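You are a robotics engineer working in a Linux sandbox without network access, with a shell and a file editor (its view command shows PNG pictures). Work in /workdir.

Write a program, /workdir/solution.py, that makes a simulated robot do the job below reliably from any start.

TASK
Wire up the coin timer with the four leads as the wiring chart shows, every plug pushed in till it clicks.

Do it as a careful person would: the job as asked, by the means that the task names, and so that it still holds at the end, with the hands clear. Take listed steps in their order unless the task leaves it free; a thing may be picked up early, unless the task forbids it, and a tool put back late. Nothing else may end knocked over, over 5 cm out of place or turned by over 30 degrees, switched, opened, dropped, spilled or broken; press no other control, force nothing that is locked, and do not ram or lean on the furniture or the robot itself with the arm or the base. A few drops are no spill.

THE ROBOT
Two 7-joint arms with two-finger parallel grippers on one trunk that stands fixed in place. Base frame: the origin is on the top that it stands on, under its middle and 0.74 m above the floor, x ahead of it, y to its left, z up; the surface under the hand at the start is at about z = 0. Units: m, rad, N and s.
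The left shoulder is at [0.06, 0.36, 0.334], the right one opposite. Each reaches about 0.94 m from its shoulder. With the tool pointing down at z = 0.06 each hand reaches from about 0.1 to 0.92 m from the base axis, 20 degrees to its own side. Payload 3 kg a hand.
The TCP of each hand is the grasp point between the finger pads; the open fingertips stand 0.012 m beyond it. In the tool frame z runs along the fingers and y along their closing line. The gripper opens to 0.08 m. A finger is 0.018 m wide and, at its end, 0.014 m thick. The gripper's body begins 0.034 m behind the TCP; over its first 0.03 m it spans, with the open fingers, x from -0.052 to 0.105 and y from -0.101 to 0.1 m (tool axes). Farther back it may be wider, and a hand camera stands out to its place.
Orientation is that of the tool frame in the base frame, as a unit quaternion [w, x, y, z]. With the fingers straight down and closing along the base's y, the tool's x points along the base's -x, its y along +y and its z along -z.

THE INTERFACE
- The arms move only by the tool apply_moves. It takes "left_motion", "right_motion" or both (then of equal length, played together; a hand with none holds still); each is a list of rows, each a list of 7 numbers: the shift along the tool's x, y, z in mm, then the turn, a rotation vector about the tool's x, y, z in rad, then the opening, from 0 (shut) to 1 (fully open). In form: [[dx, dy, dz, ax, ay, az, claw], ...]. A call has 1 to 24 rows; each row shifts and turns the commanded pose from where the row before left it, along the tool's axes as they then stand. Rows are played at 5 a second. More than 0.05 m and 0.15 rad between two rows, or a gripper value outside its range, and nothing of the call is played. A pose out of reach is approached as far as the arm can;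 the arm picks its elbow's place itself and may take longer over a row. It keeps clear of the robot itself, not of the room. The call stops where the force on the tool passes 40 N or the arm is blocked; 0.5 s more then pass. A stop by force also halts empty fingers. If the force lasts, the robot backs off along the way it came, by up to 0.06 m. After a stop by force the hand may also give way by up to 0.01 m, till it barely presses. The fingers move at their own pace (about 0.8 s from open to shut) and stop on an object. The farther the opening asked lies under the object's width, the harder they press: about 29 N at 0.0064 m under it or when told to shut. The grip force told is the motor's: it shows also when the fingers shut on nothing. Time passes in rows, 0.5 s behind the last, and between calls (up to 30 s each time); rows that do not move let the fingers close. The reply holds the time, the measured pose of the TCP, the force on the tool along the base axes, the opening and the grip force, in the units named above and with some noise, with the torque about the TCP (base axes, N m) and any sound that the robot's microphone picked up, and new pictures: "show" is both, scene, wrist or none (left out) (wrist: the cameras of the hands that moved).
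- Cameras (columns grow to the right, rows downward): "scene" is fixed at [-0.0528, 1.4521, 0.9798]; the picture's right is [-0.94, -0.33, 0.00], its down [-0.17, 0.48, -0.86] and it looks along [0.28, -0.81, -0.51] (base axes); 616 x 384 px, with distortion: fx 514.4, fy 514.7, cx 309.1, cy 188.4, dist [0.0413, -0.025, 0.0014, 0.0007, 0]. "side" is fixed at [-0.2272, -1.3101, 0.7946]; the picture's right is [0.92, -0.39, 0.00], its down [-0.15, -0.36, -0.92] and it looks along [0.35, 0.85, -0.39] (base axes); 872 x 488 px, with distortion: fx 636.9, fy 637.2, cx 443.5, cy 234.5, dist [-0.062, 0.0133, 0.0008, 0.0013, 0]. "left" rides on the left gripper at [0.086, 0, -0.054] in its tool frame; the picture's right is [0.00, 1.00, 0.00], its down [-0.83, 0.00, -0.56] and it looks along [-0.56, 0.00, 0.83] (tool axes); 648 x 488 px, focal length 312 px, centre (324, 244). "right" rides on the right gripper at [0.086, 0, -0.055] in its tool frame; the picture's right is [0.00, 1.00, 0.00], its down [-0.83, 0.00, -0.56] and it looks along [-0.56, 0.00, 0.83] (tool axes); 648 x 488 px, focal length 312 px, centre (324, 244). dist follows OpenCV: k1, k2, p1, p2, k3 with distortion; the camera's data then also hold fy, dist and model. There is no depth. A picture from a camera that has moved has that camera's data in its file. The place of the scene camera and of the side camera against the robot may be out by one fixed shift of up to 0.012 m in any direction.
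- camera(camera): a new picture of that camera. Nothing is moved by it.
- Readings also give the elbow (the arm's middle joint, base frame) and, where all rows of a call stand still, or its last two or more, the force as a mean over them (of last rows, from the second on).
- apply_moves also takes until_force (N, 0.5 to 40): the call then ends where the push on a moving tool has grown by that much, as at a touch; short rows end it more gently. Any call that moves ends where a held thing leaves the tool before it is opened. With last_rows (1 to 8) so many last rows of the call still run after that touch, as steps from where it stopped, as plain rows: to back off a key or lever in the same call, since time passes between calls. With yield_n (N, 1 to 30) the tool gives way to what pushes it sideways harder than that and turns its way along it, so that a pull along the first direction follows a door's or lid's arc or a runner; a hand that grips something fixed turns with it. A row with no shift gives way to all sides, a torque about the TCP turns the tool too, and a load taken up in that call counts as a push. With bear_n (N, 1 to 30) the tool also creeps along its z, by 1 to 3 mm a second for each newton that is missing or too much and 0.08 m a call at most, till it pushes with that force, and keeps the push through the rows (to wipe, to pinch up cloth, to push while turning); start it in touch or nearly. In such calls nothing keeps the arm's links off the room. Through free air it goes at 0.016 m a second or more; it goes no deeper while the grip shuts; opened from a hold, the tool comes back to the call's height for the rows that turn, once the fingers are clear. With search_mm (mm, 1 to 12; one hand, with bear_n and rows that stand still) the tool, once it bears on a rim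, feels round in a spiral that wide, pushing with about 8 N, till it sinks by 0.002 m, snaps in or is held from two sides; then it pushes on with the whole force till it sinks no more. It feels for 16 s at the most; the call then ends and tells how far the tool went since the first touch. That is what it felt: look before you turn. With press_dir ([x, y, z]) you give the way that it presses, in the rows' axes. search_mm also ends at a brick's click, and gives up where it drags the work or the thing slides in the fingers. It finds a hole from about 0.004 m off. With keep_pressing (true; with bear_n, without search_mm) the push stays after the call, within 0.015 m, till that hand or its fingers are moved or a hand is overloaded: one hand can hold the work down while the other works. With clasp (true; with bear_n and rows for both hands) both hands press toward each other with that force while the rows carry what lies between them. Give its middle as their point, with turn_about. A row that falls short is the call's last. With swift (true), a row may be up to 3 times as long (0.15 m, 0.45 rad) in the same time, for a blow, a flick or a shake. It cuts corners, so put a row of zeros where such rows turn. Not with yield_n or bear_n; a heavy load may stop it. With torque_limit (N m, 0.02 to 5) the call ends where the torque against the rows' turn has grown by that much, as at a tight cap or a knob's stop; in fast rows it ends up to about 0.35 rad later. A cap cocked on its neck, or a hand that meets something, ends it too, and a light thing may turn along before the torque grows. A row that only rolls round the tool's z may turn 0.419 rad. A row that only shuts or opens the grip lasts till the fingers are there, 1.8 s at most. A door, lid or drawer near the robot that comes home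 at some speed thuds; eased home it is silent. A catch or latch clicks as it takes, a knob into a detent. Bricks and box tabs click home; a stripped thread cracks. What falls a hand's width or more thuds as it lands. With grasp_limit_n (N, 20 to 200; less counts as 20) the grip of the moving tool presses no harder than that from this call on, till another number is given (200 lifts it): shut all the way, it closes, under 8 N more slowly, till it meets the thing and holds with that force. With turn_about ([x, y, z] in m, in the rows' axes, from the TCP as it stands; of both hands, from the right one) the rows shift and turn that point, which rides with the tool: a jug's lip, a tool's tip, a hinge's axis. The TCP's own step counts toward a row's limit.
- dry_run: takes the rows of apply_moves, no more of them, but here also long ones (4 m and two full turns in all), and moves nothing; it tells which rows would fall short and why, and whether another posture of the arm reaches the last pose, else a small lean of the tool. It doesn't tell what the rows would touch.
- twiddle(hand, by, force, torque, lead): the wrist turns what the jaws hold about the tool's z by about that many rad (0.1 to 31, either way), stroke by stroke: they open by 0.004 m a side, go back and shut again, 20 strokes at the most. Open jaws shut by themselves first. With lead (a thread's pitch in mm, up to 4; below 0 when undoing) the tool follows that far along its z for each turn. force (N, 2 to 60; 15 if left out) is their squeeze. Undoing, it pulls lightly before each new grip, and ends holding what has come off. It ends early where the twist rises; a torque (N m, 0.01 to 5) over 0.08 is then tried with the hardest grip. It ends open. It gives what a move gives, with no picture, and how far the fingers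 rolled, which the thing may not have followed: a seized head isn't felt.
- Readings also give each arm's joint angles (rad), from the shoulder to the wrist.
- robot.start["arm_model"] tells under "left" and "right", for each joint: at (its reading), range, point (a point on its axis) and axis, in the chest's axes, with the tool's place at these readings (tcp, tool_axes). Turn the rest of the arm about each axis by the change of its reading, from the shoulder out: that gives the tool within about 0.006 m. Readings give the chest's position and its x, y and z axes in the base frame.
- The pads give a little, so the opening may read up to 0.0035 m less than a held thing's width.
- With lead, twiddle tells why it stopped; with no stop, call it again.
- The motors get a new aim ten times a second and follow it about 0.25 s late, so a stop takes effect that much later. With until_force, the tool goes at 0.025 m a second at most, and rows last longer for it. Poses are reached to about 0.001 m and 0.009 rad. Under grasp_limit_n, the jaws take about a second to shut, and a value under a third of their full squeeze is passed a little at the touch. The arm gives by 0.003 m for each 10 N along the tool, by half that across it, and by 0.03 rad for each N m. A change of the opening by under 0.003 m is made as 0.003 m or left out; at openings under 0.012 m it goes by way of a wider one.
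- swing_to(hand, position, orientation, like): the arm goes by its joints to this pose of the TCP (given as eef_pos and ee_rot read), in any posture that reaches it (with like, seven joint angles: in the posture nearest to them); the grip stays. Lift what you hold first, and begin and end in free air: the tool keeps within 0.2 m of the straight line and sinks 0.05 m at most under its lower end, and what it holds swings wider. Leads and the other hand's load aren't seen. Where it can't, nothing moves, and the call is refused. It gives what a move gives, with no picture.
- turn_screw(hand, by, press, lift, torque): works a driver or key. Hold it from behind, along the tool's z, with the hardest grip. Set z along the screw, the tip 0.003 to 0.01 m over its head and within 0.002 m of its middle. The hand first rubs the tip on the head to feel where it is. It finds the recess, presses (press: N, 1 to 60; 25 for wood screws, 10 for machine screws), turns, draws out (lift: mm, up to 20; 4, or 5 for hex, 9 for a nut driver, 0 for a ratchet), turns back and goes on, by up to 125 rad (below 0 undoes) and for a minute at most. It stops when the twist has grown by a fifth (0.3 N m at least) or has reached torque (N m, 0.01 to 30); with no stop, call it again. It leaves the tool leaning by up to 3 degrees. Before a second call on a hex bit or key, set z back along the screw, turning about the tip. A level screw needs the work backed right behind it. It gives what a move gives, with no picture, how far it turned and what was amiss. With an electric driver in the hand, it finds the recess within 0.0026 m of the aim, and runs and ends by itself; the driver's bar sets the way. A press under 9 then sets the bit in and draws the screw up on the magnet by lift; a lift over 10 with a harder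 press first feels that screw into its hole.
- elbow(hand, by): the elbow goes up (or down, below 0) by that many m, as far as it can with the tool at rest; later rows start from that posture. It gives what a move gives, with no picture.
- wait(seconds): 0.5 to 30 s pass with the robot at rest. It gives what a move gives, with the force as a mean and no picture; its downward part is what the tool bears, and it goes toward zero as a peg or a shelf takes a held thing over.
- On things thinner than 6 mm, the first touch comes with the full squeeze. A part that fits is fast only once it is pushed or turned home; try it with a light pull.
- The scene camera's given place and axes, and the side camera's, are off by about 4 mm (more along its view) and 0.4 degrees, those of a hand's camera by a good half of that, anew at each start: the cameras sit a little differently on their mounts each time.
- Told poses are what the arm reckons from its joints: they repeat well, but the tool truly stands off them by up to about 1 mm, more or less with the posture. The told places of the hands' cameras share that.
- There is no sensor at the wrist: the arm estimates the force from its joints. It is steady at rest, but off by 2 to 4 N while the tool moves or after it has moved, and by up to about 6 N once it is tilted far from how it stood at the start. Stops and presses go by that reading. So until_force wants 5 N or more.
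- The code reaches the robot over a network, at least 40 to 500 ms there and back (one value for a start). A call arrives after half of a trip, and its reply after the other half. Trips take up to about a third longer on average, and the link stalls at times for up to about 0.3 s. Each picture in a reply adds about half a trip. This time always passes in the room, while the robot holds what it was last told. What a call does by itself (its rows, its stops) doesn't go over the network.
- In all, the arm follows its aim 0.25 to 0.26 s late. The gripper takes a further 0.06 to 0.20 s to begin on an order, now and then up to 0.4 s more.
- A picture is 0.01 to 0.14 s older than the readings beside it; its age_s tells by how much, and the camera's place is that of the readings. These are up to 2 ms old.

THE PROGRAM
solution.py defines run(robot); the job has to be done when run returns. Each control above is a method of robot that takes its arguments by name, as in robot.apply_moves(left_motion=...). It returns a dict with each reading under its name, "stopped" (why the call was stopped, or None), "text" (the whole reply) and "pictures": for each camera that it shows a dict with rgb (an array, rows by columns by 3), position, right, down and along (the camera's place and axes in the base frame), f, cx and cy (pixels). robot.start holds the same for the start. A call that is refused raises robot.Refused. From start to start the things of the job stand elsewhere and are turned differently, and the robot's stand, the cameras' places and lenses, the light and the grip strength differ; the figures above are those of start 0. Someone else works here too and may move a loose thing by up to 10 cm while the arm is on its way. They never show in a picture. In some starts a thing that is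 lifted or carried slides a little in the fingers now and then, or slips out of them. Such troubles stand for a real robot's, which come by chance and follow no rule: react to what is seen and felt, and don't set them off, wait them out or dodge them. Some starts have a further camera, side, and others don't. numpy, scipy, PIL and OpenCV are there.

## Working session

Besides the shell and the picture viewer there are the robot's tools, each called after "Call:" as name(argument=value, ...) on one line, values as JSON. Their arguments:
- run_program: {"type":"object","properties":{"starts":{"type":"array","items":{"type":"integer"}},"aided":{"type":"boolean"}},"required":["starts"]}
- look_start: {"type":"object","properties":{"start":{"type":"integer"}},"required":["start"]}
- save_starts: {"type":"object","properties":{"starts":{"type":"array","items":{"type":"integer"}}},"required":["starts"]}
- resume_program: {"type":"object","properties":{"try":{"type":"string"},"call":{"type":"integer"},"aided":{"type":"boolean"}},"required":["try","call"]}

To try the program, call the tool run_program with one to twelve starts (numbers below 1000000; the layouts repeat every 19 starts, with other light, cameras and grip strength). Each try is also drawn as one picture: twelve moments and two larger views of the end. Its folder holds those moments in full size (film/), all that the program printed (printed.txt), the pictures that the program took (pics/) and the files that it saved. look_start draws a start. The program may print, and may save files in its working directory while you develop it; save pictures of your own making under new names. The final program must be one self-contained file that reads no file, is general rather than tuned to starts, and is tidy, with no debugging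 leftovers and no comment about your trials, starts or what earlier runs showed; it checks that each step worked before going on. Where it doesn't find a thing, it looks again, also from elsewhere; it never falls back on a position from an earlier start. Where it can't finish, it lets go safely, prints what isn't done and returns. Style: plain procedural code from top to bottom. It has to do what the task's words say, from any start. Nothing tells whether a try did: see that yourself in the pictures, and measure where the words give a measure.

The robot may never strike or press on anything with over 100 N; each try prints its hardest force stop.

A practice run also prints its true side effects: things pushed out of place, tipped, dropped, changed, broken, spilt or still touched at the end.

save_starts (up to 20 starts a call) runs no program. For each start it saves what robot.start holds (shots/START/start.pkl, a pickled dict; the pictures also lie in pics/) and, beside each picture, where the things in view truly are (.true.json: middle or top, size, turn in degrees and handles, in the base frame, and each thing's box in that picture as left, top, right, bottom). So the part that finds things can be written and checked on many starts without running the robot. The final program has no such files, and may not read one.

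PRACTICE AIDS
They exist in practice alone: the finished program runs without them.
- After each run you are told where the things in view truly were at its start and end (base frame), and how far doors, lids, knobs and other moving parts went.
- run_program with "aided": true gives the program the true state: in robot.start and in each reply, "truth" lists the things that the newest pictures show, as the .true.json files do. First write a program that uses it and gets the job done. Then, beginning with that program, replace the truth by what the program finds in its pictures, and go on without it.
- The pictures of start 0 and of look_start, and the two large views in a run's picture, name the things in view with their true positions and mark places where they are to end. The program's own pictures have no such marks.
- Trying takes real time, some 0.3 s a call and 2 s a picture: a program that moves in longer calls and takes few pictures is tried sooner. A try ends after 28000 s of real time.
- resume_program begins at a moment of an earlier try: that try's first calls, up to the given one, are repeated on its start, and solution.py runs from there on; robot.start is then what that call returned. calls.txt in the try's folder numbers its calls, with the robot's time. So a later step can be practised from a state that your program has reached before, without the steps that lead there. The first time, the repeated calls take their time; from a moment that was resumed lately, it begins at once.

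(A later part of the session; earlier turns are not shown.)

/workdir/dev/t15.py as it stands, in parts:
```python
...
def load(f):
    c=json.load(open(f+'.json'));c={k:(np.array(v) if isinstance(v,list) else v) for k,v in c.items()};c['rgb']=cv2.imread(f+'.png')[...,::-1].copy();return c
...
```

```bash
cd /workdir; sed -n 720,1090p dev/main.py
```

```text
    return spots


def next_layouts(s, layout, under):
    """All sensible moves from a layout: the cost, the move (plug, place), and the layout and layering after it."""
    for i, port in enumerate(LEAD):
        if layout[i] == i or port not in s.loose:
            continue
        awkward, lifting = troubles(s, layout, under, i)
        costs = placing_costs(s, layout, i) + 1 + lifting + 2.5 * awkward
        costs[i] += 3.5 * awkward + 100 * s.no_start[i][layout[i]]
        for place in [i] + best_spots(s, layout, i, 4):
            if costs[place] < 50:
                after = layout[:i] + (place,) + layout[i + 1:]
                across = foresee(s, i & 6, after[i & 6:][:2])[1]
                layers = tuple(frozenset() if k == i else leads - {i & 6} | ({i & 6} if across[after[k]] and k != i ^ 1 else set())
                               for k, leads in enumerate(under))
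                yield costs[place], (i, place), after, layers


def plan(s):
    """The cheapest moves that bring every plug to its port, found by a beam search."""
    now, colours = layout_now(s), list(LEAD.values())
    under = tuple(frozenset(k for k in range(0, 8, 2) if (colours[k], colours[i]) in s.crossed and foresee(s, k, now[k:k + 2])[1][now[i]])
                  for i in range(8))
    beam, best, partial = [(0, 0, (), now, under)], (np.inf, ()), ()
    while beam and beam[0][0] < best[0] and len(beam[0][2]) < 24:
        reached = {}
        for _, spent, moves, layout, under in beam:
            for cost, last, after, layers in next_layouts(s, layout, under):
                if after not in reached or spent + cost < reached[after][1]:
                    ahead = sum(moves_left(s, k, after[k], after[k + 1]) for k in range(0, 8, 2))
                    ahead += sum(np.dot(troubles(s, after, layers, k), (1.8, .7)) for k in range(8) if after[k] != k)
                    reached[after] = (spent + cost + ahead, spent + cost, moves + (last,), after, layers)
        beam = sorted(reached.values())[:BEAM]
        partial = partial or (beam[0][2] if beam else ())
        best = min([best] + [(spent, moves) for _, spent, moves, layout, _ in beam if max(layout) < 8])
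    s.cost = best[0]
    return best[1] or partial


# ---------------------------------------------------------------- handling a plug

def plugs_besides(s, port):
    """Every plug on the bench or in a port but the one for this port."""
    return [s.loose.get(other, seated_plug(s, other)) for other in (s.filled | s.loose.keys()) - {port}]


def holding(plug, offset=(0, 0, 0), lean=LEAN):
    """The tool's pose that holds a plug, shifted in the plug's axes."""
    hold = HOLD * [lean / LEAN, 1, 1] - Z * .0025 * (1 - lean / LEAN)
    return plug[:3] + turned(plug[3]) @ (hold + offset), tool(plug[3], lean)


def skewed(plug, skew):
    """A plug as it lies once the closing fingers have turned it by an angle, which also squeezes it forward."""
    ahead = turned(plug[3] + skew) @ X
    return plug + np.append(ahead * (.008 + .00018 * abs(skew)) - turned(plug[3]) @ X * .008, skew)


def opening_for(skew):
    return AJAR + .0003 * abs(skew)


def way_down(plug, lean=LEAN):
    """From a look at a plug from above, by way of a close look, to the grip on it."""
    top = holding(plug, (-.015, 0, .144))[0], tool(plug[3], lean / 3)
    return [top] + [holding(plug, offset, lean) for offset in ((-.022, 0, .05), (-.008, 0, .02), (0, 0, 0))]


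def way_up(plug, lean=LEAN):
    return [holding(plug, offset, lean) for offset in ((-.006, 0, .02), (-.008, 0, CARRY_Z - .016))]


def way_in(goal):
    """To just before a port and a little under it, where the port shows above the held plug."""
    return [holding(goal, (-.04, 0, CARRY_Z - .05)), holding(goal, (-.035, 0, 0)), holding(goal, (-.028, 0, -.014))]


def way_onto(spot, lean=LEAN):
    return [holding(spot, (0, 0, height), lean) for height in (CARRY_Z - .016, .02, SHALLOW)]


def pick_up(s, port, skew, lean, shallow):
    """From above a plug, measures it twice and grips it; gives how it then lies, or None.

    A shallow grip keeps the fingertips above cables that lie beside the plug.
    """
    colour, plug, opening = LEAD[port], s.loose[port], opening_for(skew)
    above, rest = picture(s), WIRING.keys() - {colour}
    view = above, evidence(above, colour)
    seen, quality = fit_plug([view], plug)
    if quality < .4 or norm(seen[:2] - plug[:2]) > .015 or abs(wrap(seen[3] - plug[3])) > 20:
        return None
    if not move(s, way_down(skewed(seen, skew), lean)[1:2], opening, .03, until_force=12):
        return None
    close = picture(s)
    plug, _ = fit_plug([view, (close, evidence(close, colour))], seen, free=(0, 1, 2, 3))
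    if np.divide(*plug_cover(close, plug, evidence(close, colour))) < .45 or lies_across(above, rest, plug):
        return None
    s.lifted = SHALLOW * (shallow or clutter(above, rest, plug - np.append(turned(plug[3]) @ X * .01, 0), .014, .032) > .01)
    plug[2] = max(BODY[2] / 2, plug[2] - .001) + s.lifted
    plug = skewed(plug, skew)
    if not hand_fits(s, way_down(plug, lean)[1:], opening - .003, plugs_besides(s, port), 0):
        return None
    move(s, way_down(plug, lean)[2:], opening, .008, until_force=8)
    if norm(tool_pose(s)[0] - holding(plug, lean=lean)[0]) > .004:
        return None
    grip(s, SHUT)
    if width(s) < .011 or width(s) > .0172:
        grip(s, opening)
        return None
    return plug


def lies_across(camera, colours, plug):
    """Whether one of these leads hides a part of a plug's body."""
    top = plug[:3] + grid(np.arange(-.012, .012, .001), np.arange(-.005, .0051, .001), [BODY[2] / 2])[:, :, 0] @ turned(plug[3]).T
    return sum((sample(camera, camera['masks'][colour], top) > .4).mean() for colour in colours) > .03


def in_hand(s, camera, colour):
    """How far the held plug stands above its proper place, at its tip and between the pads; None if not held well.

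    Seen from behind, a plug that points up looks taller, and one that points down has its rear raised.
    """
    heights = np.arange(-.02, .02, .0002)
    rear = tool_pose(s)[0] - HOLD - X * BODY[0] / 2
    strips = [sample(camera, camera['masks'][colour], rear + grid([0], side * np.linspace(.003, .0055, 6), heights)[0]) for side in (1, -1)]
    run = np.cumsum(2 * np.mean(strips, 1).min(0) - 1)
    bottom, top = heights[run[:100].argmin()], heights[100 + run[100:].argmax()]
    raised = bottom + .0071
    pitch = 60 * max(0, top - bottom - .0158) - 70 * max(0, raised + s.lifted - .001)
    if width(s) < .011 or top - bottom < .011 or abs(pitch) > .25 or abs(raised + s.lifted) > .006:
        return None
    return raised + .038 * pitch, raised + .008 * pitch


def set_down(s, way):
    """Carries the held plug along a way that ends on the bench; tells whether it got there."""
    if move(s, way[:-1], SHUT, .02, until_force=12):
        move(s, way[-1:], SHUT, .008, until_force=7)
    return norm(tool_pose(s)[0] - way[-1][0]) < .004


def lay_down(s, port):
    """Lays the held plug on a free spot of the bench, and lets go."""
    tries, lean = 0, np.degrees(np.arccos(-tool_pose(s)[1][2, 2]))
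    for spot in s.places[best_spots(s, layout_now(s), list(LEAD).index(port), 20)]:
        place, axes = tool_pose(s)
        clear = np.array([min(place[0], s.face - .06), place[1], place[2]])
        way = [(clear, axes), (np.append(clear[:2], CARRY_Z), axes)] + way_onto(spot, lean)
        if width(s) < .003 or tries > 2:
            break
        if hand_fits(s, way, AJAR, plugs_besides(s, port)) and can_follow(s, way):
            if set_down(s, way):
                break
            tries += 1
    grip(s, AJAR)


def ease_off(s):
    """Takes back what is left of a push."""
    for _ in range(4):
        force = np.array(s.now[s.hand + '_force'])
        if norm(force) > 8:
            play(s, [[*(tool_pose(s)[1].T @ force * .2), 0, 0, 0, SHUT], [0] * 7])


def push(s, aim, home):
    """Pushes the held plug's tip into its port, then brings the pads in line and pushes on till it clicks."""
    place, axes = aim
    press = dict(bear_n=27, press_dir=(axes.T @ X).tolist())
    s.clicked = False
    if not move(s, [(place - X * .005, axes)], SHUT, .002, until_force=8):
        play(s, [[0] * 7] * 5, search_mm=4, **press)
    for wiggle in np.array([0 * Z, -Z, Z, Y, -Y]) * .002:
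        off = home[0] + wiggle - tool_pose(s)[0]
        if s.clicked or width(s) < .011 or not -.006 < off[0] < .009 or norm(off[1:]) > .01:
            break
        play(s, [[*(axes.T @ (off * [0, 250, 250])), 0, 0, 0, SHUT]] * 4 + [[0] * 7] * 4, **press)
    ease_off(s)
    return s.clicked


def plug_in(s, port):
    """Aims the held plug at its port by sight and pushes it in, twice if need be."""
    colour, goal = LEAD[port], seated_plug(s, port)
    for _ in range(2):
        if not move(s, way_in(goal)[1:], SHUT, .008, until_force=14):
            return False
        camera = picture(s, 4)
        raised = in_hand(s, camera, colour)
        if raised is None:
            return False
        middle, quality = find_port(camera, port_place(s, port), colour in FLAT)
        if quality > .33:
            goal[1:3] = middle[1:]
        tip = .012 if colour in FLAT else .009
        move(s, [holding(goal, (-tip - gap, 0, -raised[0])) for gap in (.009, .005)], SHUT, .008)
        if push(s, *(holding(goal, (0, 0, -height)) for height in raised)):
            return True
        place, axes = tool_pose(s)
        move(s, [(place - X * .02, axes)], SHUT, .006)
    return False


def skews_for(plug):
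    """Angles at which the hand may come down on a plug, straight first, then turned toward the rig."""
    return np.array([0, 12, -12, 24, -24]) * (-1 if plug[3] > 0 else 1)


def connect(s, port):
    """Takes a plug from the bench to its port. Gives None if no hand can do that from where it lies."""
    goal, others = seated_plug(s, port), plugs_besides(s, port)
    for skew in skews_for(s.loose[port]):
        held = skewed(s.loose[port], skew)
        way = way_up(held) + way_in(goal)
        if hand_fits(s, way_down(held), opening_for(skew) - .003, others) and hand_fits(s, way, BODY[1], others):
            if begin(s, way_down(held) + way + [holding(goal)]):
                break
    else:
        return None
    plug = pick_up(s, port, skew, LEAN, False)
    if plug is None:
        return False
    if move(s, way_up(plug) + way_in(goal)[:1], SHUT, .02, until_force=14) and plug_in(s, port):
        s.home.add(port)
        grip(s, AJAR)
    else:
        lay_down(s, port)
    return True


def shift_by_body(s, port, spot):
    """Takes a plug to a spot on the bench. Gives None if no hand can do that."""
    plug, others = s.loose[port], plugs_besides(s, port)
    for skew, lean, turn in product(skews_for(plug), (10, LEAN, 0), (1, 0)):
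        held, onto = skewed(plug, skew), way_onto(spot * [1, 1, 1, turn], lean)
        way = way_up(held, lean) + onto
        if hand_fits(s, way_down(held, lean), opening_for(skew) - .003, others) and hand_fits(s, way, AJAR - .003, others):
            if begin(s, way_down(held, lean) + way):
                break
    else:
        return None
    plug = pick_up(s, port, skew, lean, True)
    if plug is None:
        return False
    if set_down(s, way_up(plug, lean) + onto):
        grip(s, AJAR)
    else:
        lay_down(s, port)
    return True


def shift_by_cable(s, port, spot):
    """Draws a plug out by its cable and takes it to a spot on the bench. Gives None if no hand can do that."""
    colour, plug, others = LEAD[port], s.loose[port], plugs_besides(s, port)
    for (count, place), lean, skew in product(list(enumerate(follow_cable(s.view, colour, plug)))[1:], (0, 15), (0, 25, -25)):
        height, behind = .0125 + lean * .00012, .034 + .01 * count
        grab = (np.append(place[:2], height), tool(place[3] + skew, lean))
        down = [(grab[0] + Z * .15, grab[1]), (grab[0] + Z * .05, grab[1]), grab]
        end = (np.append((spot[:3] - turned(spot[3]) @ X * behind)[:2], height + .001), tool(spot[3], lean))
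        drawn = grab[0] + turned(place[3]) @ [-.03, 0, .008]
        way = [(drawn, grab[1]), (drawn + Z * .06, grab[1]), (end[0] + Z * .068, end[1]), (end[0] + Z * .02, end[1]), end]
        if clutter(s.view, WIRING.keys() - {colour}, place, .014, .024) < .01 and hand_fits(s, down, AJAR + .006, others + [plug]):
            if hand_fits(s, [grab] + way, BODY[1], others) and begin(s, down + way):
                break
    else:
        return None
    move(s, down[1:2], AJAR + .006, .03, until_force=12)
    camera = picture(s)
    if clutter(camera, [colour], place, .006, .008) < .1:
        return False
    move(s, down[2:], AJAR + .006, .008, until_force=7)
    grip(s, SHUT)
    held = width(s) > .001
    if held and not set_down(s, way):
        place, axes = tool_pose(s)
        move(s, [(np.append(place[:2], end[0][2]), axes)], SHUT, .008, until_force=7)
    grip(s, AJAR)
    return held


def shift(s, i, place):
    """Moves plug i to a spot, by its body if the fingers have room there, else by its cable."""
    port, spot, layout = list(LEAD)[i], s.places[place].copy(), layout_now(s)
    spot[3] = np.clip(sprung(i, spot, s.places[layout[i ^ 1]]), -30, 30)
    hindered = others_on(s, layout, i)[8 + i] > .9 or s.setbacks[port] % 3 == 2
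    for means in (shift_by_body, shift_by_cable)[::-1 if hindered else 1]:
        done = means(s, port, spot)
        if done is not None:
            return done
    return None


def pull_out(s, port):
    """Takes a plug that sits in its port without having clicked back to the bench."""
    seat = seated_plug(s, port)
    out = holding(seat, (-.035, 0, 0))
    if not begin(s, way_down(seat) + [out]) or not move(s, way_down(seat)[1:], AJAR, .01, until_force=8):
        return False
    grip(s, SHUT)
    move(s, [out], SHUT, .004)
    lay_down(s, port)
    return True


def can_go_on(s, i, place):
    """Whether an arm can take plug i from a spot to its port."""
    goal, plug = s.places[i], s.places[place].copy()
    plug[3] = sprung(i, plug, s.places[i ^ 1] if list(LEAD)[i ^ 1] in s.filled else plug)
    return any(postures(s, way_down(held) + way_up(held) + way_in(goal) + [holding(goal)], HANDS)
               for held in (skewed(plug, skew) for skew in skews_for(plug)[:3]))


def next_step(s):
    """Makes the first move of the best plan that the arms can follow. Tells whether anything could be tried."""
    s.places, s.foreseen = list_places(s), {}
    s.no_start, s.no_end = np.zeros((2, 8, len(s.places)), bool)
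    if any(pull_out(s, port) for port in s.filled - s.home):
        return True
    for _ in range(14):
        moves = plan(s)
        if not moves:
            break
        i, place = moves[0]
        port, near = list(LEAD)[i], norm(s.places[:, :2] - s.places[place, :2], axis=1) < .04
        if place != i and [after for k, after in moves[1:] if k == i][:1] == [i] and not can_go_on(s, i, place):
            s.no_start[i, 16:] |= near[16:]
            continue
        done = connect(s, port) if place == i else shift(s, i, place)
        if done is not None:
            s.setbacks[port] = 0 if done else s.setbacks[port] + 1
            return True
        if place == i:
            s.no_start[i, 8 + i] = True
        else:
            s.no_end[i] |= True if s.no_end[i].sum() > 25 else near
    return False


def wire_up(s):
    views = [(0, 0, 0), (-.02, .14, -.06), (-.02, -.14, -.06), (-.06, 0, .03)]
    idle = 0
    for _ in range(MOST_STEPS):
        survey(s, np.array(views[idle % len(views)]))
        if len(s.home) == len(PORTS):
            return
        idle = 0 if next_step(s) else idle + 1
        if idle > 2 * len(views):
            raise Stuck('no plug is found that a hand can take')
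    raise Stuck('too many setbacks')


def run(robot):
    # Till the rig is found, it is taken to stand close by, so that the hands keep high.
    s = SimpleNamespace(robot=robot, now=robot.start, hand='left', face=.3, middle=.1, home=set(), clicked=False,
                        camera_shift={'left': np.zeros(3), 'right': np.zeros(3)},
                        grey={'left': np.ones(3), 'right': np.ones(3)},
                        setbacks=dict.fromkeys(PORTS, 0), dice=np.random.default_rng(0))
    try:
        get_ready(s)
        find_rig(s)
        wire_up(s)
        print('All four leads are plugged in.')
    except (Stuck, robot.Refused) as reason:
        grip(s, AJAR)
        rise(s)
        print(f'Stopped: {reason}. Not plugged in: {", ".join(sorted(set(PORTS) - s.home))}.')
```

```bash
cd /workdir; cat dev/hook.py; echo -----; cat dev/e10.py; echo ----; cat dev/off.py; echo ----; cat dev/mk.sh; echo ---; cat dev/rs.py; echo ---; cat dev/lg.py; echo ---; cat dev/sv.py; ls runs
```

```text
# ======== development logging
import time as _t, pickle as _pk
MOST_STEPS=16
_LOG=open('log.txt','w');_G=globals();_S=[None];_T=[None];_N=[0];_RES=None
_SH={'POWER SUPPLY':'rL','timer POWER':'rR','COIN ACCEPTOR':'yL','timer COIN':'yR','timer LOCK':'gL','LID LOCK':'gR','timer VALVE':'bL','WATER VALVE':'bR'}
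def _f(v):
    if isinstance(v,np.ndarray):
        if v.shape==(4,): return '[%.0f %.0f %.0f]'%((_S[0].face-v[0])*1000,(v[1]-_S[0].middle)*1000,v[3])
        if v.shape==(3,): return '[%.1f %.1f %.1f]'%tuple(v*1000)
        return str(np.round(v,1).tolist()).replace(' ','')
    if isinstance(v,(float,np.floating)): return '%.3g'%v
    if isinstance(v,(list,tuple)): return '('+' '.join(_f(x) for x in v)+')'
    if isinstance(v,(dict,SimpleNamespace)): return ''
    return _SH.get(str(v),str(v))
def log(*a): print('%4.0f #%d'%(_S[0].now['time'] if _S[0] else 0,_N[0]),*[_f(x) for x in a],file=_LOG,flush=True)
def _truth(col=None):
    T=_T[0]
    if not T: return []
    T=T['things'] if isinstance(T,dict) else T;o=[]
    for t in T:
        if 'plug' in t['name'] and (col is None or col in t['name']):
            c=t['name'].split()[0];h=t['yaw']+90;g=np.append(np.array(t['centre'])+turned(h)@X*(-.003 if c in FLAT else -.0014),wrap(h))
            o.append((c[0],g,'z%.0f'%(g[2]*1000),t['tilt'],round((t['foot_top_z'][1]-t['foot_top_z'][0])*1000)))
    return o
def _wrap(name,pre=None,post=None):
    f=_G[name]
    def g(*a,**k):
        if a and isinstance(a[0],SimpleNamespace): _S[0]=a[0]
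        if pre: pre(*a,**k)
        r=f(*a,**k)
        if post: post(r,*a,**k)
        return r
    _G[name]=g
class _R:
    def __init__(o,r): o.r=r;o.start=r.start;o.Refused=r.Refused
    def __getattr__(o,n):
        def g(**k):
            try: r=getattr(o.r,n)(**k)
            except o.r.Refused as e: log('  !refused',n,str(e)[:100]);raise
            _N[0]+=1
            if n=='camera': _T[0]=r.get('truth');return r
            if n=='dry_run':
                if 'short' in r['text']: log('  !dry',r['text'][25:130].replace('\n',' '))
                return r
            x=' '.join(l for l in r['text'].split('\n') if not l.startswith(('left_','right_','time','chest','stopped')) and 'joints allow' not in l)
            st=(r.get('stopped') or '').replace('stopped in ','').replace('the force on the tool changed by as much as was asked','FORCE').split('; the commanded')[0].replace('the left tool went since the first touch','').replace('the right tool went since the first touch','')
            x=x.replace('the left tool went since the first touch','').replace('the right tool went since the first touch','')
            if (st or x) and not ('snap' in x and 'bear_n' in k and 'search_mm' not in k): log('  !',n[:5],'srch'*('search_mm' in k),st[:100],x[:120],r.get(_S[0].hand+'_force'))
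            return r
        return g
def _near(col,p):
    T=_truth(col)
    return min(T,key=lambda t:norm(t[1][:3]-p[:3])) if T else None
def _dump(kind,s,cam,**k):
    c={a:b for a,b in cam.items() if a not in('masks','grey','rgb')};c['png']=cv2.imencode('.png',cam['rgb'][...,::-1])[1]
    _pk.dump(dict(cam=c,pose=tool_pose(s),truth=_T[0],face=s.face,middle=s.middle,grey=s.grey[s.hand],width=width(s),**k),open('%s_%03d.pkl'%(kind,_N[0]),'wb'))
def _presurvey(s,o):
    _pk.dump(dict(s={k:v for k,v in vars(s).items() if k not in('robot','view','now')},start={k:v for k,v in s.robot.start.items() if k in('arm_model','chest axes','chest position')}),open('state_%03d.pkl'%_N[0],'wb'));s._at=_N[0]
def _survey(r,s,o):
    log('SURVEY@%d'%s._at,'home',len(s.home),*['open:'+_SH[p] for p in s.filled-s.home],*[_SH[p]+_f(v) for p,v in s.loose.items()],*[a[0]+'>'+b[0] for a,b in s.crossed],*['MISSING:'+_SH[p] for p in PORTS if p not in s.filled and p not in s.loose])
    _dump('survey',s,s.view,loose=s.loose,filled=s.filled,home=s.home)
    bad=[t for t in _truth() if (t[1][2]<.03 or t[1][0]<s.face-.0165) and (abs(t[3]-90)>4 or t[4]>16 or t[1][2]>.009 or min([norm(t[1][:2]-p[:2])+abs(wrap(t[1][3]-p[3]))/3000 for p in s.loose.values()]+[1])>.008)]
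    if bad: log('   odd',*bad)
def _inhand(r,s,cam,col):
    p=tool_pose(s)[0]-HOLD;t=_near(col,p);s._ih=('inhand',r if r is None else r*1000,*(('true',t[1][:3]-p,t[3],round(t[1][3])) if t else ()));_dump('hand',s,cam,colour=col)
    if r is None: log(' ',*s._ih,'w',width(s)*1000)
def _pick(r,s,port,skew):
    t=_near(LEAD[port],s.loose[port])
    log('  pick',port,s.hand[0],'skew%d'%skew,r,'w',width(s)*1000,*(('err',turned(r[3]).T@(skewed(r,-skew)[:3]-t[1][:3]),round(wrap(r[3]-skew-t[1][3]))) if r is not None and t else (t,)))
def _push(r,s,g):
    log('  push',r,tool_pose(s)[0]-g[0],*s._ih,*s._po)
    if not r:
        cam=picture(s,4);_dump('fail',s,cam);p=tool_pose(s)[0]-HOLD;t=_near(None,p)
        if t: log('    after',t[1][:3]-p,t[3],round(t[1][3]))
def _timer(r,*a): log('timer',r[0],r[1]*1000,'%.1f %.1f'%(r[1]*1000,r[2]*1000))
_wrap('survey',pre=_presurvey,post=_survey)
_wrap('check_camera',post=lambda r,s:r or log('camera FAILED',s.hand))
_wrap('find_rig',post=lambda r,s:log('rig %.1f %.1f'%(s.face*1000,s.middle*1000),s.camera_shift['left'],s.camera_shift['right']))
_wrap('find_port',post=lambda r,c,p,f:setattr(_S[0],'_po',('port',r[0]-p,r[1])))
_wrap('in_hand',post=_inhand)
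_wrap('connect',post=lambda r,s,port:r or log('CONNECT',port,r))
_wrap('shift_aside',post=lambda r,s,port:log('SHIFT',port,s.hand[0],r))
_wrap('carry_aside',pre=lambda s,c,d,o:log('  aside',np.append(d[-1][0],heading_of(d[-1][1])),np.append(o[-1][0],heading_of(o[-1][1]))))
_wrap('lay_down',pre=lambda *a:log('  laydown'))
_wrap('swing',post=lambda r,s,g,p=None:r or log('  swing failed',s.hand,np.array(s.now[s.hand+'_joint angles']),g))
_wrap('begin_with_plug',post=lambda r,s,p,o:r[1] and len(o)>1 and log('  via',r[1][0][0]))
_wrap('pick_up',post=_pick)
_wrap('push',post=_push)
_wrap('move',post=lambda r,s,p,*a,**k:r or s.now['stopped'] or log('  move short',tool_pose(s)[0]-p[-1][0],norm(turn_between(tool_pose(s)[1],p[-1][1]))))
_run=run
def run(robot):
    t=_t.time();R=_R(robot)
    if _RES:
        D=_pk.loads(_RES[1]);R.start={**robot.start,**D['start']};_N[0]=_RES[0]
        def back(s): vars(s).update(D['s']);_S[0]=s
        _G['get_ready']=back;_G['find_rig']=lambda s:None
    _run(R);log('END real',_t.time()-t,'cpu',_t.process_time(),open('printed.txt').read() if 0 else '')
-----
from ev import *
import main as M
SH=['rL','rR','yL','yR','gL','gR','bL','bR']
def fm(s,moves): return ' '.join(SH[i]+('' if p==i else '(%.0f,%.0f)'%((s.face-s.places[p,0])*1e3,(s.places[p,1]-s.middle)*1e3)) for i,p in moves)
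def setup(s,c):
    M.go_to=lambda *a:True;M.picture=lambda s:c;M.survey(s,0);s.setbacks=dict.fromkeys(PORTS,0)
    s.places,s.foreseen=list_places(s),{};s.no_start,s.no_end=np.zeros((2,8,len(s.places)),bool)
if __name__=='__main__':
  for f in sorted(glob.glob('/workdir/runs/015_*/survey_016.pkl')):
    D,s,c=prep(f);t=time.time();setup(s,c);t1=time.time();mv=plan(s)
    print(f[18:24],' '.join('%s[%.0f %.0f %.0f]'%(SH[i],(s.face-p[0])*1e3,(p[1]-s.middle)*1e3,p[3]) for i,p in enumerate(s.places[8:16])),[len(v) for v in s.cables.values()],s.crossed)
    print('   ',len(mv),'%.1f'%s.cost,fm(s,mv),'%.1f %.1fs'%(t1-t,time.time()-t1),len(s.foreseen))
----
import sys,pickle,numpy as np
sys.path.insert(0,'/workdir/dev')
from main import *
np.set_printoptions(precision=2,suppress=True,linewidth=170)
LAY=pickle.load(open('/workdir/dev/layouts.pkl','rb'))
def state(k=0):
    st=pickle.load(open(f'/workdir/shots/{k}/start.pkl','rb'));st=dict(st)
    now=dict(st);now['left_joint angles']=PARKED;now['right_joint angles']=PARKED
    return SimpleNamespace(robot=SimpleNamespace(start=st),now=now,hand='right',face=LAY[k][0],middle=LAY[k][1],dice=np.random.default_rng(0),home=set(),filled=set(),loose={})
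----
cd /workdir; cat dev/main.py dev/hook.py > solution.py; python -m py_compile solution.py
---
import sys,glob
# rs.py RUN START CALL [steps]: solution.py that goes on from a saved state
d=glob.glob('/workdir/runs/%s_start%s'%(sys.argv[1],sys.argv[2]))[0];n=int(sys.argv[3])
t=open('/workdir/dev/main.py').read()+open('/workdir/dev/hook.py').read()+'\n_RES=(%d,%r)\n'%(n,open(d+'/state_%03d.pkl'%n,'rb').read())
if len(sys.argv)>4: t+='MOST_STEPS=%s\n'%sys.argv[4]
open('/workdir/solution.py','w').write(t)
---
import sys,glob
# lg.py start [run]: the newest log of a start
d=sorted(glob.glob('/workdir/runs/%s_start%s'%(sys.argv[2] if len(sys.argv)>2 else '*',sys.argv[1])))[-1];print(d)
for l in open(d+'/log.txt'):
    if ('it sank and bears again' in l and 'snap' in l) or 'stops so far' in l: continue
    print(l.rstrip()[:330])
---
import sys,glob,pickle,cv2,numpy as np
sys.path.insert(0,'/workdir/dev')
from main import *
# sv.py START [RUN] [first] [count]: top views of the surveys
def loadpk(f):
    D=pickle.load(open(f,'rb'));D['cam']['rgb']=cv2.imdecode(D['cam']['png'],1)[...,::-1].copy();return D
if __name__=='__main__':
    d=sorted(glob.glob('/workdir/runs/%s_start%s'%(sys.argv[2] if len(sys.argv)>2 else '*',sys.argv[1])))[-1];ims=[]
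    a=int(sys.argv[3]) if len(sys.argv)>3 else 0;n=int(sys.argv[4]) if len(sys.argv)>4 else 15
    for f in sorted(glob.glob(d+'/survey_*.pkl'))[a:a+n]:
        D=loadpk(f);c=D['cam'];k=.0018
        P=grid(np.arange(D['face']+.02,D['face']-.33,-k),D['middle']+np.arange(.4,-.4,-k),[.005])[:,:,0]
        im=sample(c,c['rgb'],P)[...,::-1].copy();cv2.putText(im,f[-7:-4],(3,188),0,.6,(255,255,255),2)
        for p in D['loose'].values():
            q=lambda v:(int((D['middle']+.4-v[1])/k),int((D['face']+.02-v[0])/k));cv2.line(im,q(p),q(p[:3]+turned(p[3])@X*.03),(255,255,255),1)
        ims.append(im)
    while len(ims)%3: ims.append(ims[0]*0)
    cv2.imwrite('/workdir/dev/s.png',np.vstack([np.hstack(ims[r:r+3]) for r in range(0,len(ims),3)]))
002_start0
003_start0
003_start1
003_start10
003_start11
003_start2
003_start3
003_start4
003_start5
003_start6
003_start7
003_start8
003_start9
004_start12
004_start13
004_start14
004_start15
004_start16
004_start17
004_start18
005_start0
006_start0
007_start0
008_start0
009_start0
010_start0
011_start0
012_start0
013_start0
014_start0
014_start1
014_start2
014_start6
015_start0
015_start1
015_start5
015_start8
```

```bash
cd /workdir/dev; cat ev.py; python sv.py 0 015 0 12; python lg.py 0 015 | grep -v '^ *[0-9]* #[0-9]*   !' | cut -c1-220 | head -60
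```

```text
import sys,glob,pickle,cv2,numpy as np,time
sys.path.insert(0,'/workdir/dev')
import main as M
from main import *
from sv import loadpk
def prep(f,faint=10):
    D=loadpk(f);s=SimpleNamespace(face=D['face'],middle=D['middle'],hand='left',grey={'left':D['grey']},home=set(D.get('home',())))
    c=D['cam'];c['grey']=np.log(c['rgb'].astype(np.float32).mean(2)+20);c['masks']=M.colour_masks(s,c,faint);s.view=c
    return D,s,c
def truth(D):
    T=D['truth'];T=T['things'] if isinstance(T,dict) else T;o=[]
    for t in T:
        if 'plug' in t['name']:
            c=t['name'].split()[0];h=t['yaw']+90;g=np.append(np.array(t['centre'])+turned(h)@X*(-.003 if c in FLAT else -.0014),wrap(h))
            o.append((c,g,t['tilt'],t))
    return o
if __name__=='__main__':
    D,s,c=prep(sorted(glob.glob('/workdir/runs/015_start1/survey_*.pkl'))[6])
    for t in truth(D)[:8]: print(t[3])
    print([t['name'] for t in (D['truth']['things'] if isinstance(D['truth'],dict) else D['truth'])])
/workdir/runs/015_start0
  19 #14 rig 440.0 90.0 [2.8 -3.0 0.3] [-0.4 0.3 2.6]
  22 #16 SURVEY@14 home 0 rL[40 46 -8] rR[55 -74 -7] yL[82 -209 6] yR[65 -331 3] gL[78 306 11] gR[59 187 11] bL[64 -18 10] bR[41 -136 11] b>r
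  32 #20   swing failed left [-0.0,-0.1,-1.1,1.9,0.0,1.4,-0.8] [2.1,0.3,-1.1,2.4,-0.1,0.4,1.3]
  55 #32   pick bR r skew0 [43 -137 11] w 15 err [0.5 0.4 0.0] 0
  79 #38   push True [-0.0 1.4 2.1] inhand 1.23 true [-0.6 -0.2 0.0] 90 0 port [0.0 2.0 -0.5] 0.687
  89 #45 SURVEY@39 home 1 rL[40 45 -8] rR[54 -75 -7] yL[79 -211 5] yR[64 -332 5] gR[79 306 12] bL[60 -24 32] MISSING:gL
  89 #45    odd (g [61 185 9] z7 90 14)
  92 #48   via [380.0 357.0 250.0]
 101 #53   pick rL r skew0 [43 45 -7] w 15 err [0.6 0.1 0.0] 0
 133 #60   push True [0.4 0.5 3.0] inhand 2.29 true [-1.6 0.2 0.5] 90 0 port [0.0 -2.2 -0.8] 0.421
 139 #64 SURVEY@61 home 2 rR[1 287 1] yL[80 -211 4] yR[64 -332 5] gR[78 306 11] bL[0 -291 -2] b>r r>g MISSING:gL
 139 #64    odd (g [61 185 9] z7 90 14) (r [80 -16 -76] z7 90 14) (b [72 27 55] z9 83 20)
 139 #64 CONNECT rR None
 144 #66   aside [91 269 53] [170 88 -0]
 157 #73 SHIFT rR r True
 162 #76 SURVEY@73 home 1 rL[27 308 30] rR[77 -18 -85] yL[81 -210 7] yR[64 -332 6] gL[78 306 10] gR[59 187 11] bL[1 -291 -3] b>r r>g
 162 #76    odd (r [31 304 32] z8 84 19) (b [72 27 55] z9 83 20)
 174 #83   pick rL r skew-24 [28 302 9] w 15.4 err [2.1 0.7 -1.0] 1
 193 #90   push False [-4.9 2.1 4.7] inhand 3.4 true [-0.6 -0.1 1.7] 84 1 port [0.0 -2.2 -1.0] 0.533
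 193 #91     after [-0.5 -0.8 1.5] 83 -3
 194 #92   move short [16.7 -1.1 -0.1] 0.0167
 206 #97   push True [-1.0 0.1 4.4] inhand 4.09 true [0.4 -0.4 1.9] 84 0 port [0.0 -2.2 -1.0] 0.499
 212 #102 SURVEY@98 home 2 rR[2 288 -1] yL[80 -210 4] yR[64 -331 4] gL[79 306 11] gR[59 187 11] bL[1 -291 -4] b>r r>g
 212 #102    odd (r [80 -16 -77] z7 90 14) (b [73 27 55] z9 83 20)
 227 #111   via [380.0 -73.0 170.0]
 236 #116   pick gR r skew0 [60 185 10] w 15 err [0.5 0.4 0.0] 1
 270 #123   push True [0.7 0.2 6.0] inhand 1.09 true [-0.3 0.1 -2.2] 99 0 port [0.0 1.0 -0.8] 0.669
 278 #128 SURVEY@124 home 3 rR[2 287 0] yL[81 -211 4] yR[64 -332 4] gL[1 -181 -4] bL[1 -292 -4] b>r g>r
 278 #128    odd (g [82 114 60] z7 89 15) (r [79 -16 -73] z7 90 14) (b [74 27 57] z9 83 19)
 284 #131   via [380.0 253.0 250.0]
 293 #136   pick yL r skew-24 [80 -213 -17] w 15 err [1.6 1.4 0.0] 0
 330 #143   push True [-4.5 0.5 3.7] inhand 0.0944 true [4.5 -0.9 -2.2] 90 -1 port [0.0 -0.7 -0.5] 0.654
 336 #148 SURVEY@144 home 4 rR[76 -17 -79] yR[119 -151 -79] gL[78 115 60] bL[2 -291 -4] b>r y>b y>r
 336 #148    odd (b [76 26 58] z9 83 19) (y [121 -151 -87] z12 82 28)
 336 #148 CONNECT bL None
 355 #157   aside [73 -275 -31] [144 -87 -0]
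 360 #159 SHIFT bL l False
 365 #163 SURVEY@159 home 4 rR[-0 290 1] yR[120 -147 -78] gL[80 117 60] bL[3 -286 -4] b>r g>b g>r y>r y>b
 365 #163    odd (r [79 -16 -71] z7 90 14) (b [76 26 58] z9 83 19) (y [121 -151 -87] z12 82 28)
 365 #163 SHIFT yR l None
 384 #172   pick gL l skew-12 [79 114 49] w 15 err [0.6 0.6 0.0] 0
 400 #178   push True [-0.2 -0.4 3.5] inhand 2.7 true [0.0 0.1 1.2] 92 0 port [0.0 0.5 -1.8] 0.565
 408 #183 SURVEY@179 home 5 rR[1 290 0] yR[3 178 4] bL[2 -286 -4] y>g y>r
 408 #183    odd (r [79 -16 -71] z7 90 14) (b [76 26 59] z9 83 19) (y [131 -145 -72] z9 82 21)
 408 #183 CONNECT yR None
 435 #196   aside [47 175 4] [94 -75 -0]
 440 #198 SHIFT yR r False
 444 #201 SURVEY@198 home 5 rR[76 -17 -78] yR[129 -144 -75] bL[2 -291 -5] y>r
 444 #201    odd (b [76 26 59] z9 83 19) (y [131 -145 -72] z9 82 21)
 444 #201 CONNECT bL None
 462 #209   aside [73 -275 -29] [164 -87 -0]
 466 #211 SHIFT bL l False
 472 #215 SURVEY@211 home 5 rR[1 290 0] yR[130 -140 -71] bL[2 -285 -4] y>r
 472 #215    odd (r [79 -16 -71] z7 90 14) (b [76 26 59] z9 83 19) (y [131 -145 -72] z9 82 21)
 472 #215   swing failed left [1.7,-0.5,-1.0,2.2,-0.0,1.6,0.8] [-1.2,0.9,1.8,2.9,-1.1,1.0,0.1]
 479 #218   aside [174 17 -86] [150 -62 -0]
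 490 #223   move short [-26.3 109.9 -51.6] 1.5
 493 #225 SHIFT yR l True
 495 #226   move short [0.4 -0.4 -166.5] 0.00423
```

View /workdir/dev/s.png

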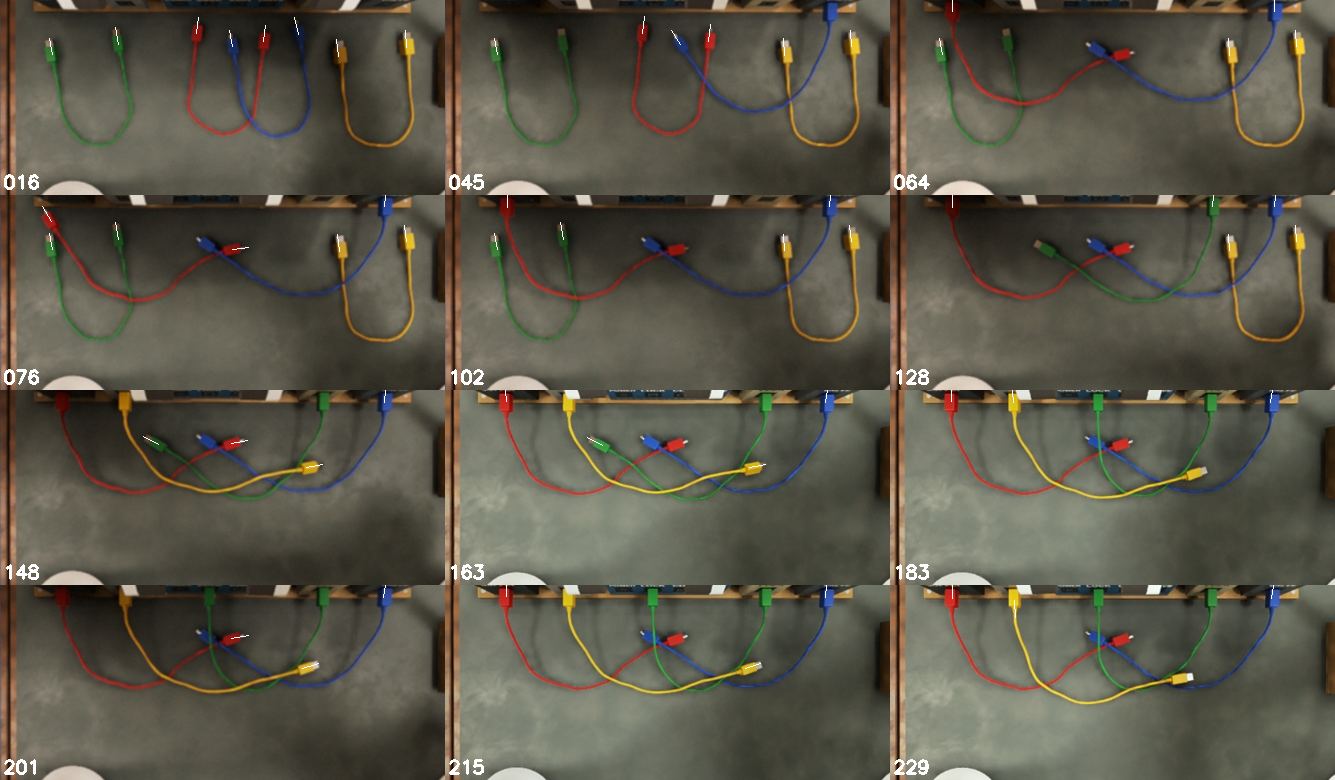

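```bash
cd /workdir/dev; python - <<'E'
import pickle
S=pickle.load(open('survey.pkl','rb'))
print(type(S),len(S))
k=list(S)[0] if isinstance(S,dict) else 0
x=S[k];print(k,type(x))
def d(x,n=0):
    if isinstance(x,dict):
        for a,b in x.items(): print(' '*n,a,type(b).__name__,getattr(b,'shape','')); 
    elif isinstance(x,(list,tuple)):
        print(' '*n,len(x))
        for b in x[:4]: d(b,n+2)
    else: print(' '*n,type(x),str(x)[:100])
d(x)
print(pickle.load(open('layouts.pkl','rb'))[0])
E
grep -l survey.pkl *.py
```

```text
<class 'list'> 19
0 <class 'list'>
 5
   position ndarray (3,)
   right ndarray (3,)
   down ndarray (3,)
   along ndarray (3,)
   f float 
   cx float 
   cy float 
   age_s float 
   rgb ndarray (488, 648, 3)
   position ndarray (3,)
   right ndarray (3,)
   down ndarray (3,)
   along ndarray (3,)
   f float 
   cx float 
   cy float 
   age_s float 
   rgb ndarray (488, 648, 3)
   position ndarray (3,)
   right ndarray (3,)
   down ndarray (3,)
   along ndarray (3,)
   f float 
   cx float 
   cy float 
   age_s float 
   rgb ndarray (488, 648, 3)
   position ndarray (3,)
   right ndarray (3,)
   down ndarray (3,)
   along ndarray (3,)
   f float 
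   cx float 
   cy float 
   age_s float 
   rgb ndarray (488, 648, 3)
(0.44, 0.09, [('green', array([3.62e-01, 3.94e-01, 7.00e-03, 9.00e+00])), ('green', array([3.82e-01, 2.75e-01, 7.00e-03, 9.00e+00])), ('red', array([ 0.398,  0.135,  0.007, -7.   ])), ('red', array([ 0.384,  0.016,  0.007, -7.   ])), ('blue', array([3.75e-01, 7.10e-02, 7.00e-03, 1.10e+01])), ('blue', array([ 3.98e-01, -4.70e-02,  7.00e-03,  1.10e+01])), ('yellow', array([ 0.361, -0.12 ,  0.007,  7.   ])), ('yellow', array([ 0.377, -0.239,  0.007,  7.   ]))])
per.py
t21.py
t22.py
t8.py
```

```bash
cd /workdir/dev; python - <<'E'
import pickle,numpy as np
L=pickle.load(open('layouts.pkl','rb'))
for k,(f,m,P) in enumerate(L):
    o={}
    for c,p in P:o.setdefault(c,[]).append(p)
    print('%2d %.2f %.2f'%(k,f,m),' '.join('%s[%3.0f %4.0f %3.0f][%3.0f %4.0f]'%(c[0],(f-v[0][0])*1e3,(v[0][1]-m)*1e3,v[0][3],(f-v[1][0])*1e3,(v[1][1]-m)*1e3) for c,v in o.items()))
E
```

```text
Traceback (most recent call last):
  File "<stdin>", line 3, in <module>
TypeError: cannot unpack non-iterable int object
```

```bash
cd /workdir/dev; python - <<'E'
import pickle,numpy as np
L=pickle.load(open('layouts.pkl','rb'))
for k in range(19):
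    f,m,P=L[k];o={}
    for c,p in P:o.setdefault(c,[]).append(p)
    print('%2d %.2f %.2f'%(k,f,m),' '.join('%s[%3.0f %4.0f %3.0f][%3.0f %4.0f]'%(c[0],(f-v[0][0])*1e3,(v[0][1]-m)*1e3,v[0][3],(f-v[1][0])*1e3,(v[1][1]-m)*1e3) for c,v in o.items()))
E
```

```text
 0 0.44 0.09 g[ 78  304   9][ 58  185] r[ 42   45  -7][ 56  -74] b[ 65  -19  11][ 42 -137] y[ 79 -210   7][ 63 -329]
 1 0.44 0.09 g[ 33  210 -29][ 91  105] r[ 46  158 -26][ 99   50] b[ 72   -5   1][ 70 -125] y[104 -220 -30][164 -324]
 2 0.44 0.09 g[ 63  354  11][ 39  236] r[113  118  -8][114   -4] b[ 95   64  18][ 60  -51] y[ 36 -128  -7][ 50 -247]
 3 0.44 0.09 g[ 89  202  14][ 58   86] r[103  141   1][101   21] b[ 63  -18  10][ 35 -135] y[ 63  -90 -25][101 -207]
 4 0.44 0.09 g[ 59  206 -19][ 97   92] r[110  143   9][101   15] b[ 89  -28   0][ 88 -148] y[ 37 -194 -32][101 -295]
 5 0.44 0.14 g[101  340   6][ 88  221] r[ 47  177 -26][ 97   67] b[ 28   84 -33][ 93  -17] y[129 -100  40][ 52 -192]
 6 0.44 0.09 g[ 18  345  -7][ 33  226] r[ 53  184  13][ 27   67] b[ 80   -1 -21][122 -113] y[207 -180  18][170 -294]
 7 0.44 0.09 g[ 51  313 -14][ 80  196] r[142  114   5][131   -7] b[ 99   61  27][ 43  -45] y[138  -72   1][135 -192]
 8 0.44 0.19 g[ 55  310   4][ 46  190] r[ 48   33  -3][ 53  -87] b[ 55  -51   5][ 46 -171] y[146  -78   2][139 -198]
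 9 0.44 0.09 g[ 52  223   0][ 57  103] r[ 47  190   0][ 49   70] b[103    0 -22][148 -111] y[ 57 -222  11][ 33 -339]
10 0.44 0.04 g[ 49  336 -33][114  236] r[114  143  29][ 56   38] b[109  -54  34][ 43 -154] y[ 68 -224 -23][116 -334]
11 0.44 0.09 g[ 60  219  14][ 33  102] r[ 80  158  10][ 77   43] b[ 71  -34 -17][106 -148] y[124 -198  -4][131 -317]
12 0.44 0.14 g[119  329  37][ 47  233] r[ 73   42 -12][ 98  -75] b[ 59  -26 -11][ 83 -143] y[171 -194   9][152 -312]
13 0.44 0.14 g[ 77  336  17][ 43  221] r[ 81  152  10][ 60   34] b[123   93  20][ 78  -18] y[130 -168  -5][140 -288]
14 0.44 0.09 g[ 93  338  23][ 56  226] r[ 75  146 -19][ 89   21] b[ 47  -35   8][ 31 -154] y[ 52 -247 -13][ 79 -364]
15 0.44 0.14 g[ 83  201 -37][155  105] r[ 31  125  -3][ 37    5] b[121  -33  10][100 -151] y[148 -195  16][115 -310]
16 0.44 0.09 g[149  299  37][ 77  203] r[ 98  130 -20][140   18] b[ 93   80  29][ 36  -25] y[128 -205 -16][161 -321]
17 0.39 0.04 g[158  211  15][126   96] r[ 53  142  10][ 70   22] b[ 77  -46 -36][144 -145] y[ 84 -239 -37][156 -335]
18 0.44 0.14 g[ 36  349  -3][ 44  229] r[119    6  36][ 40  -85] b[ 79  -32  19][ 55 -150] y[ 38 -245 -26][ 90 -353]
```

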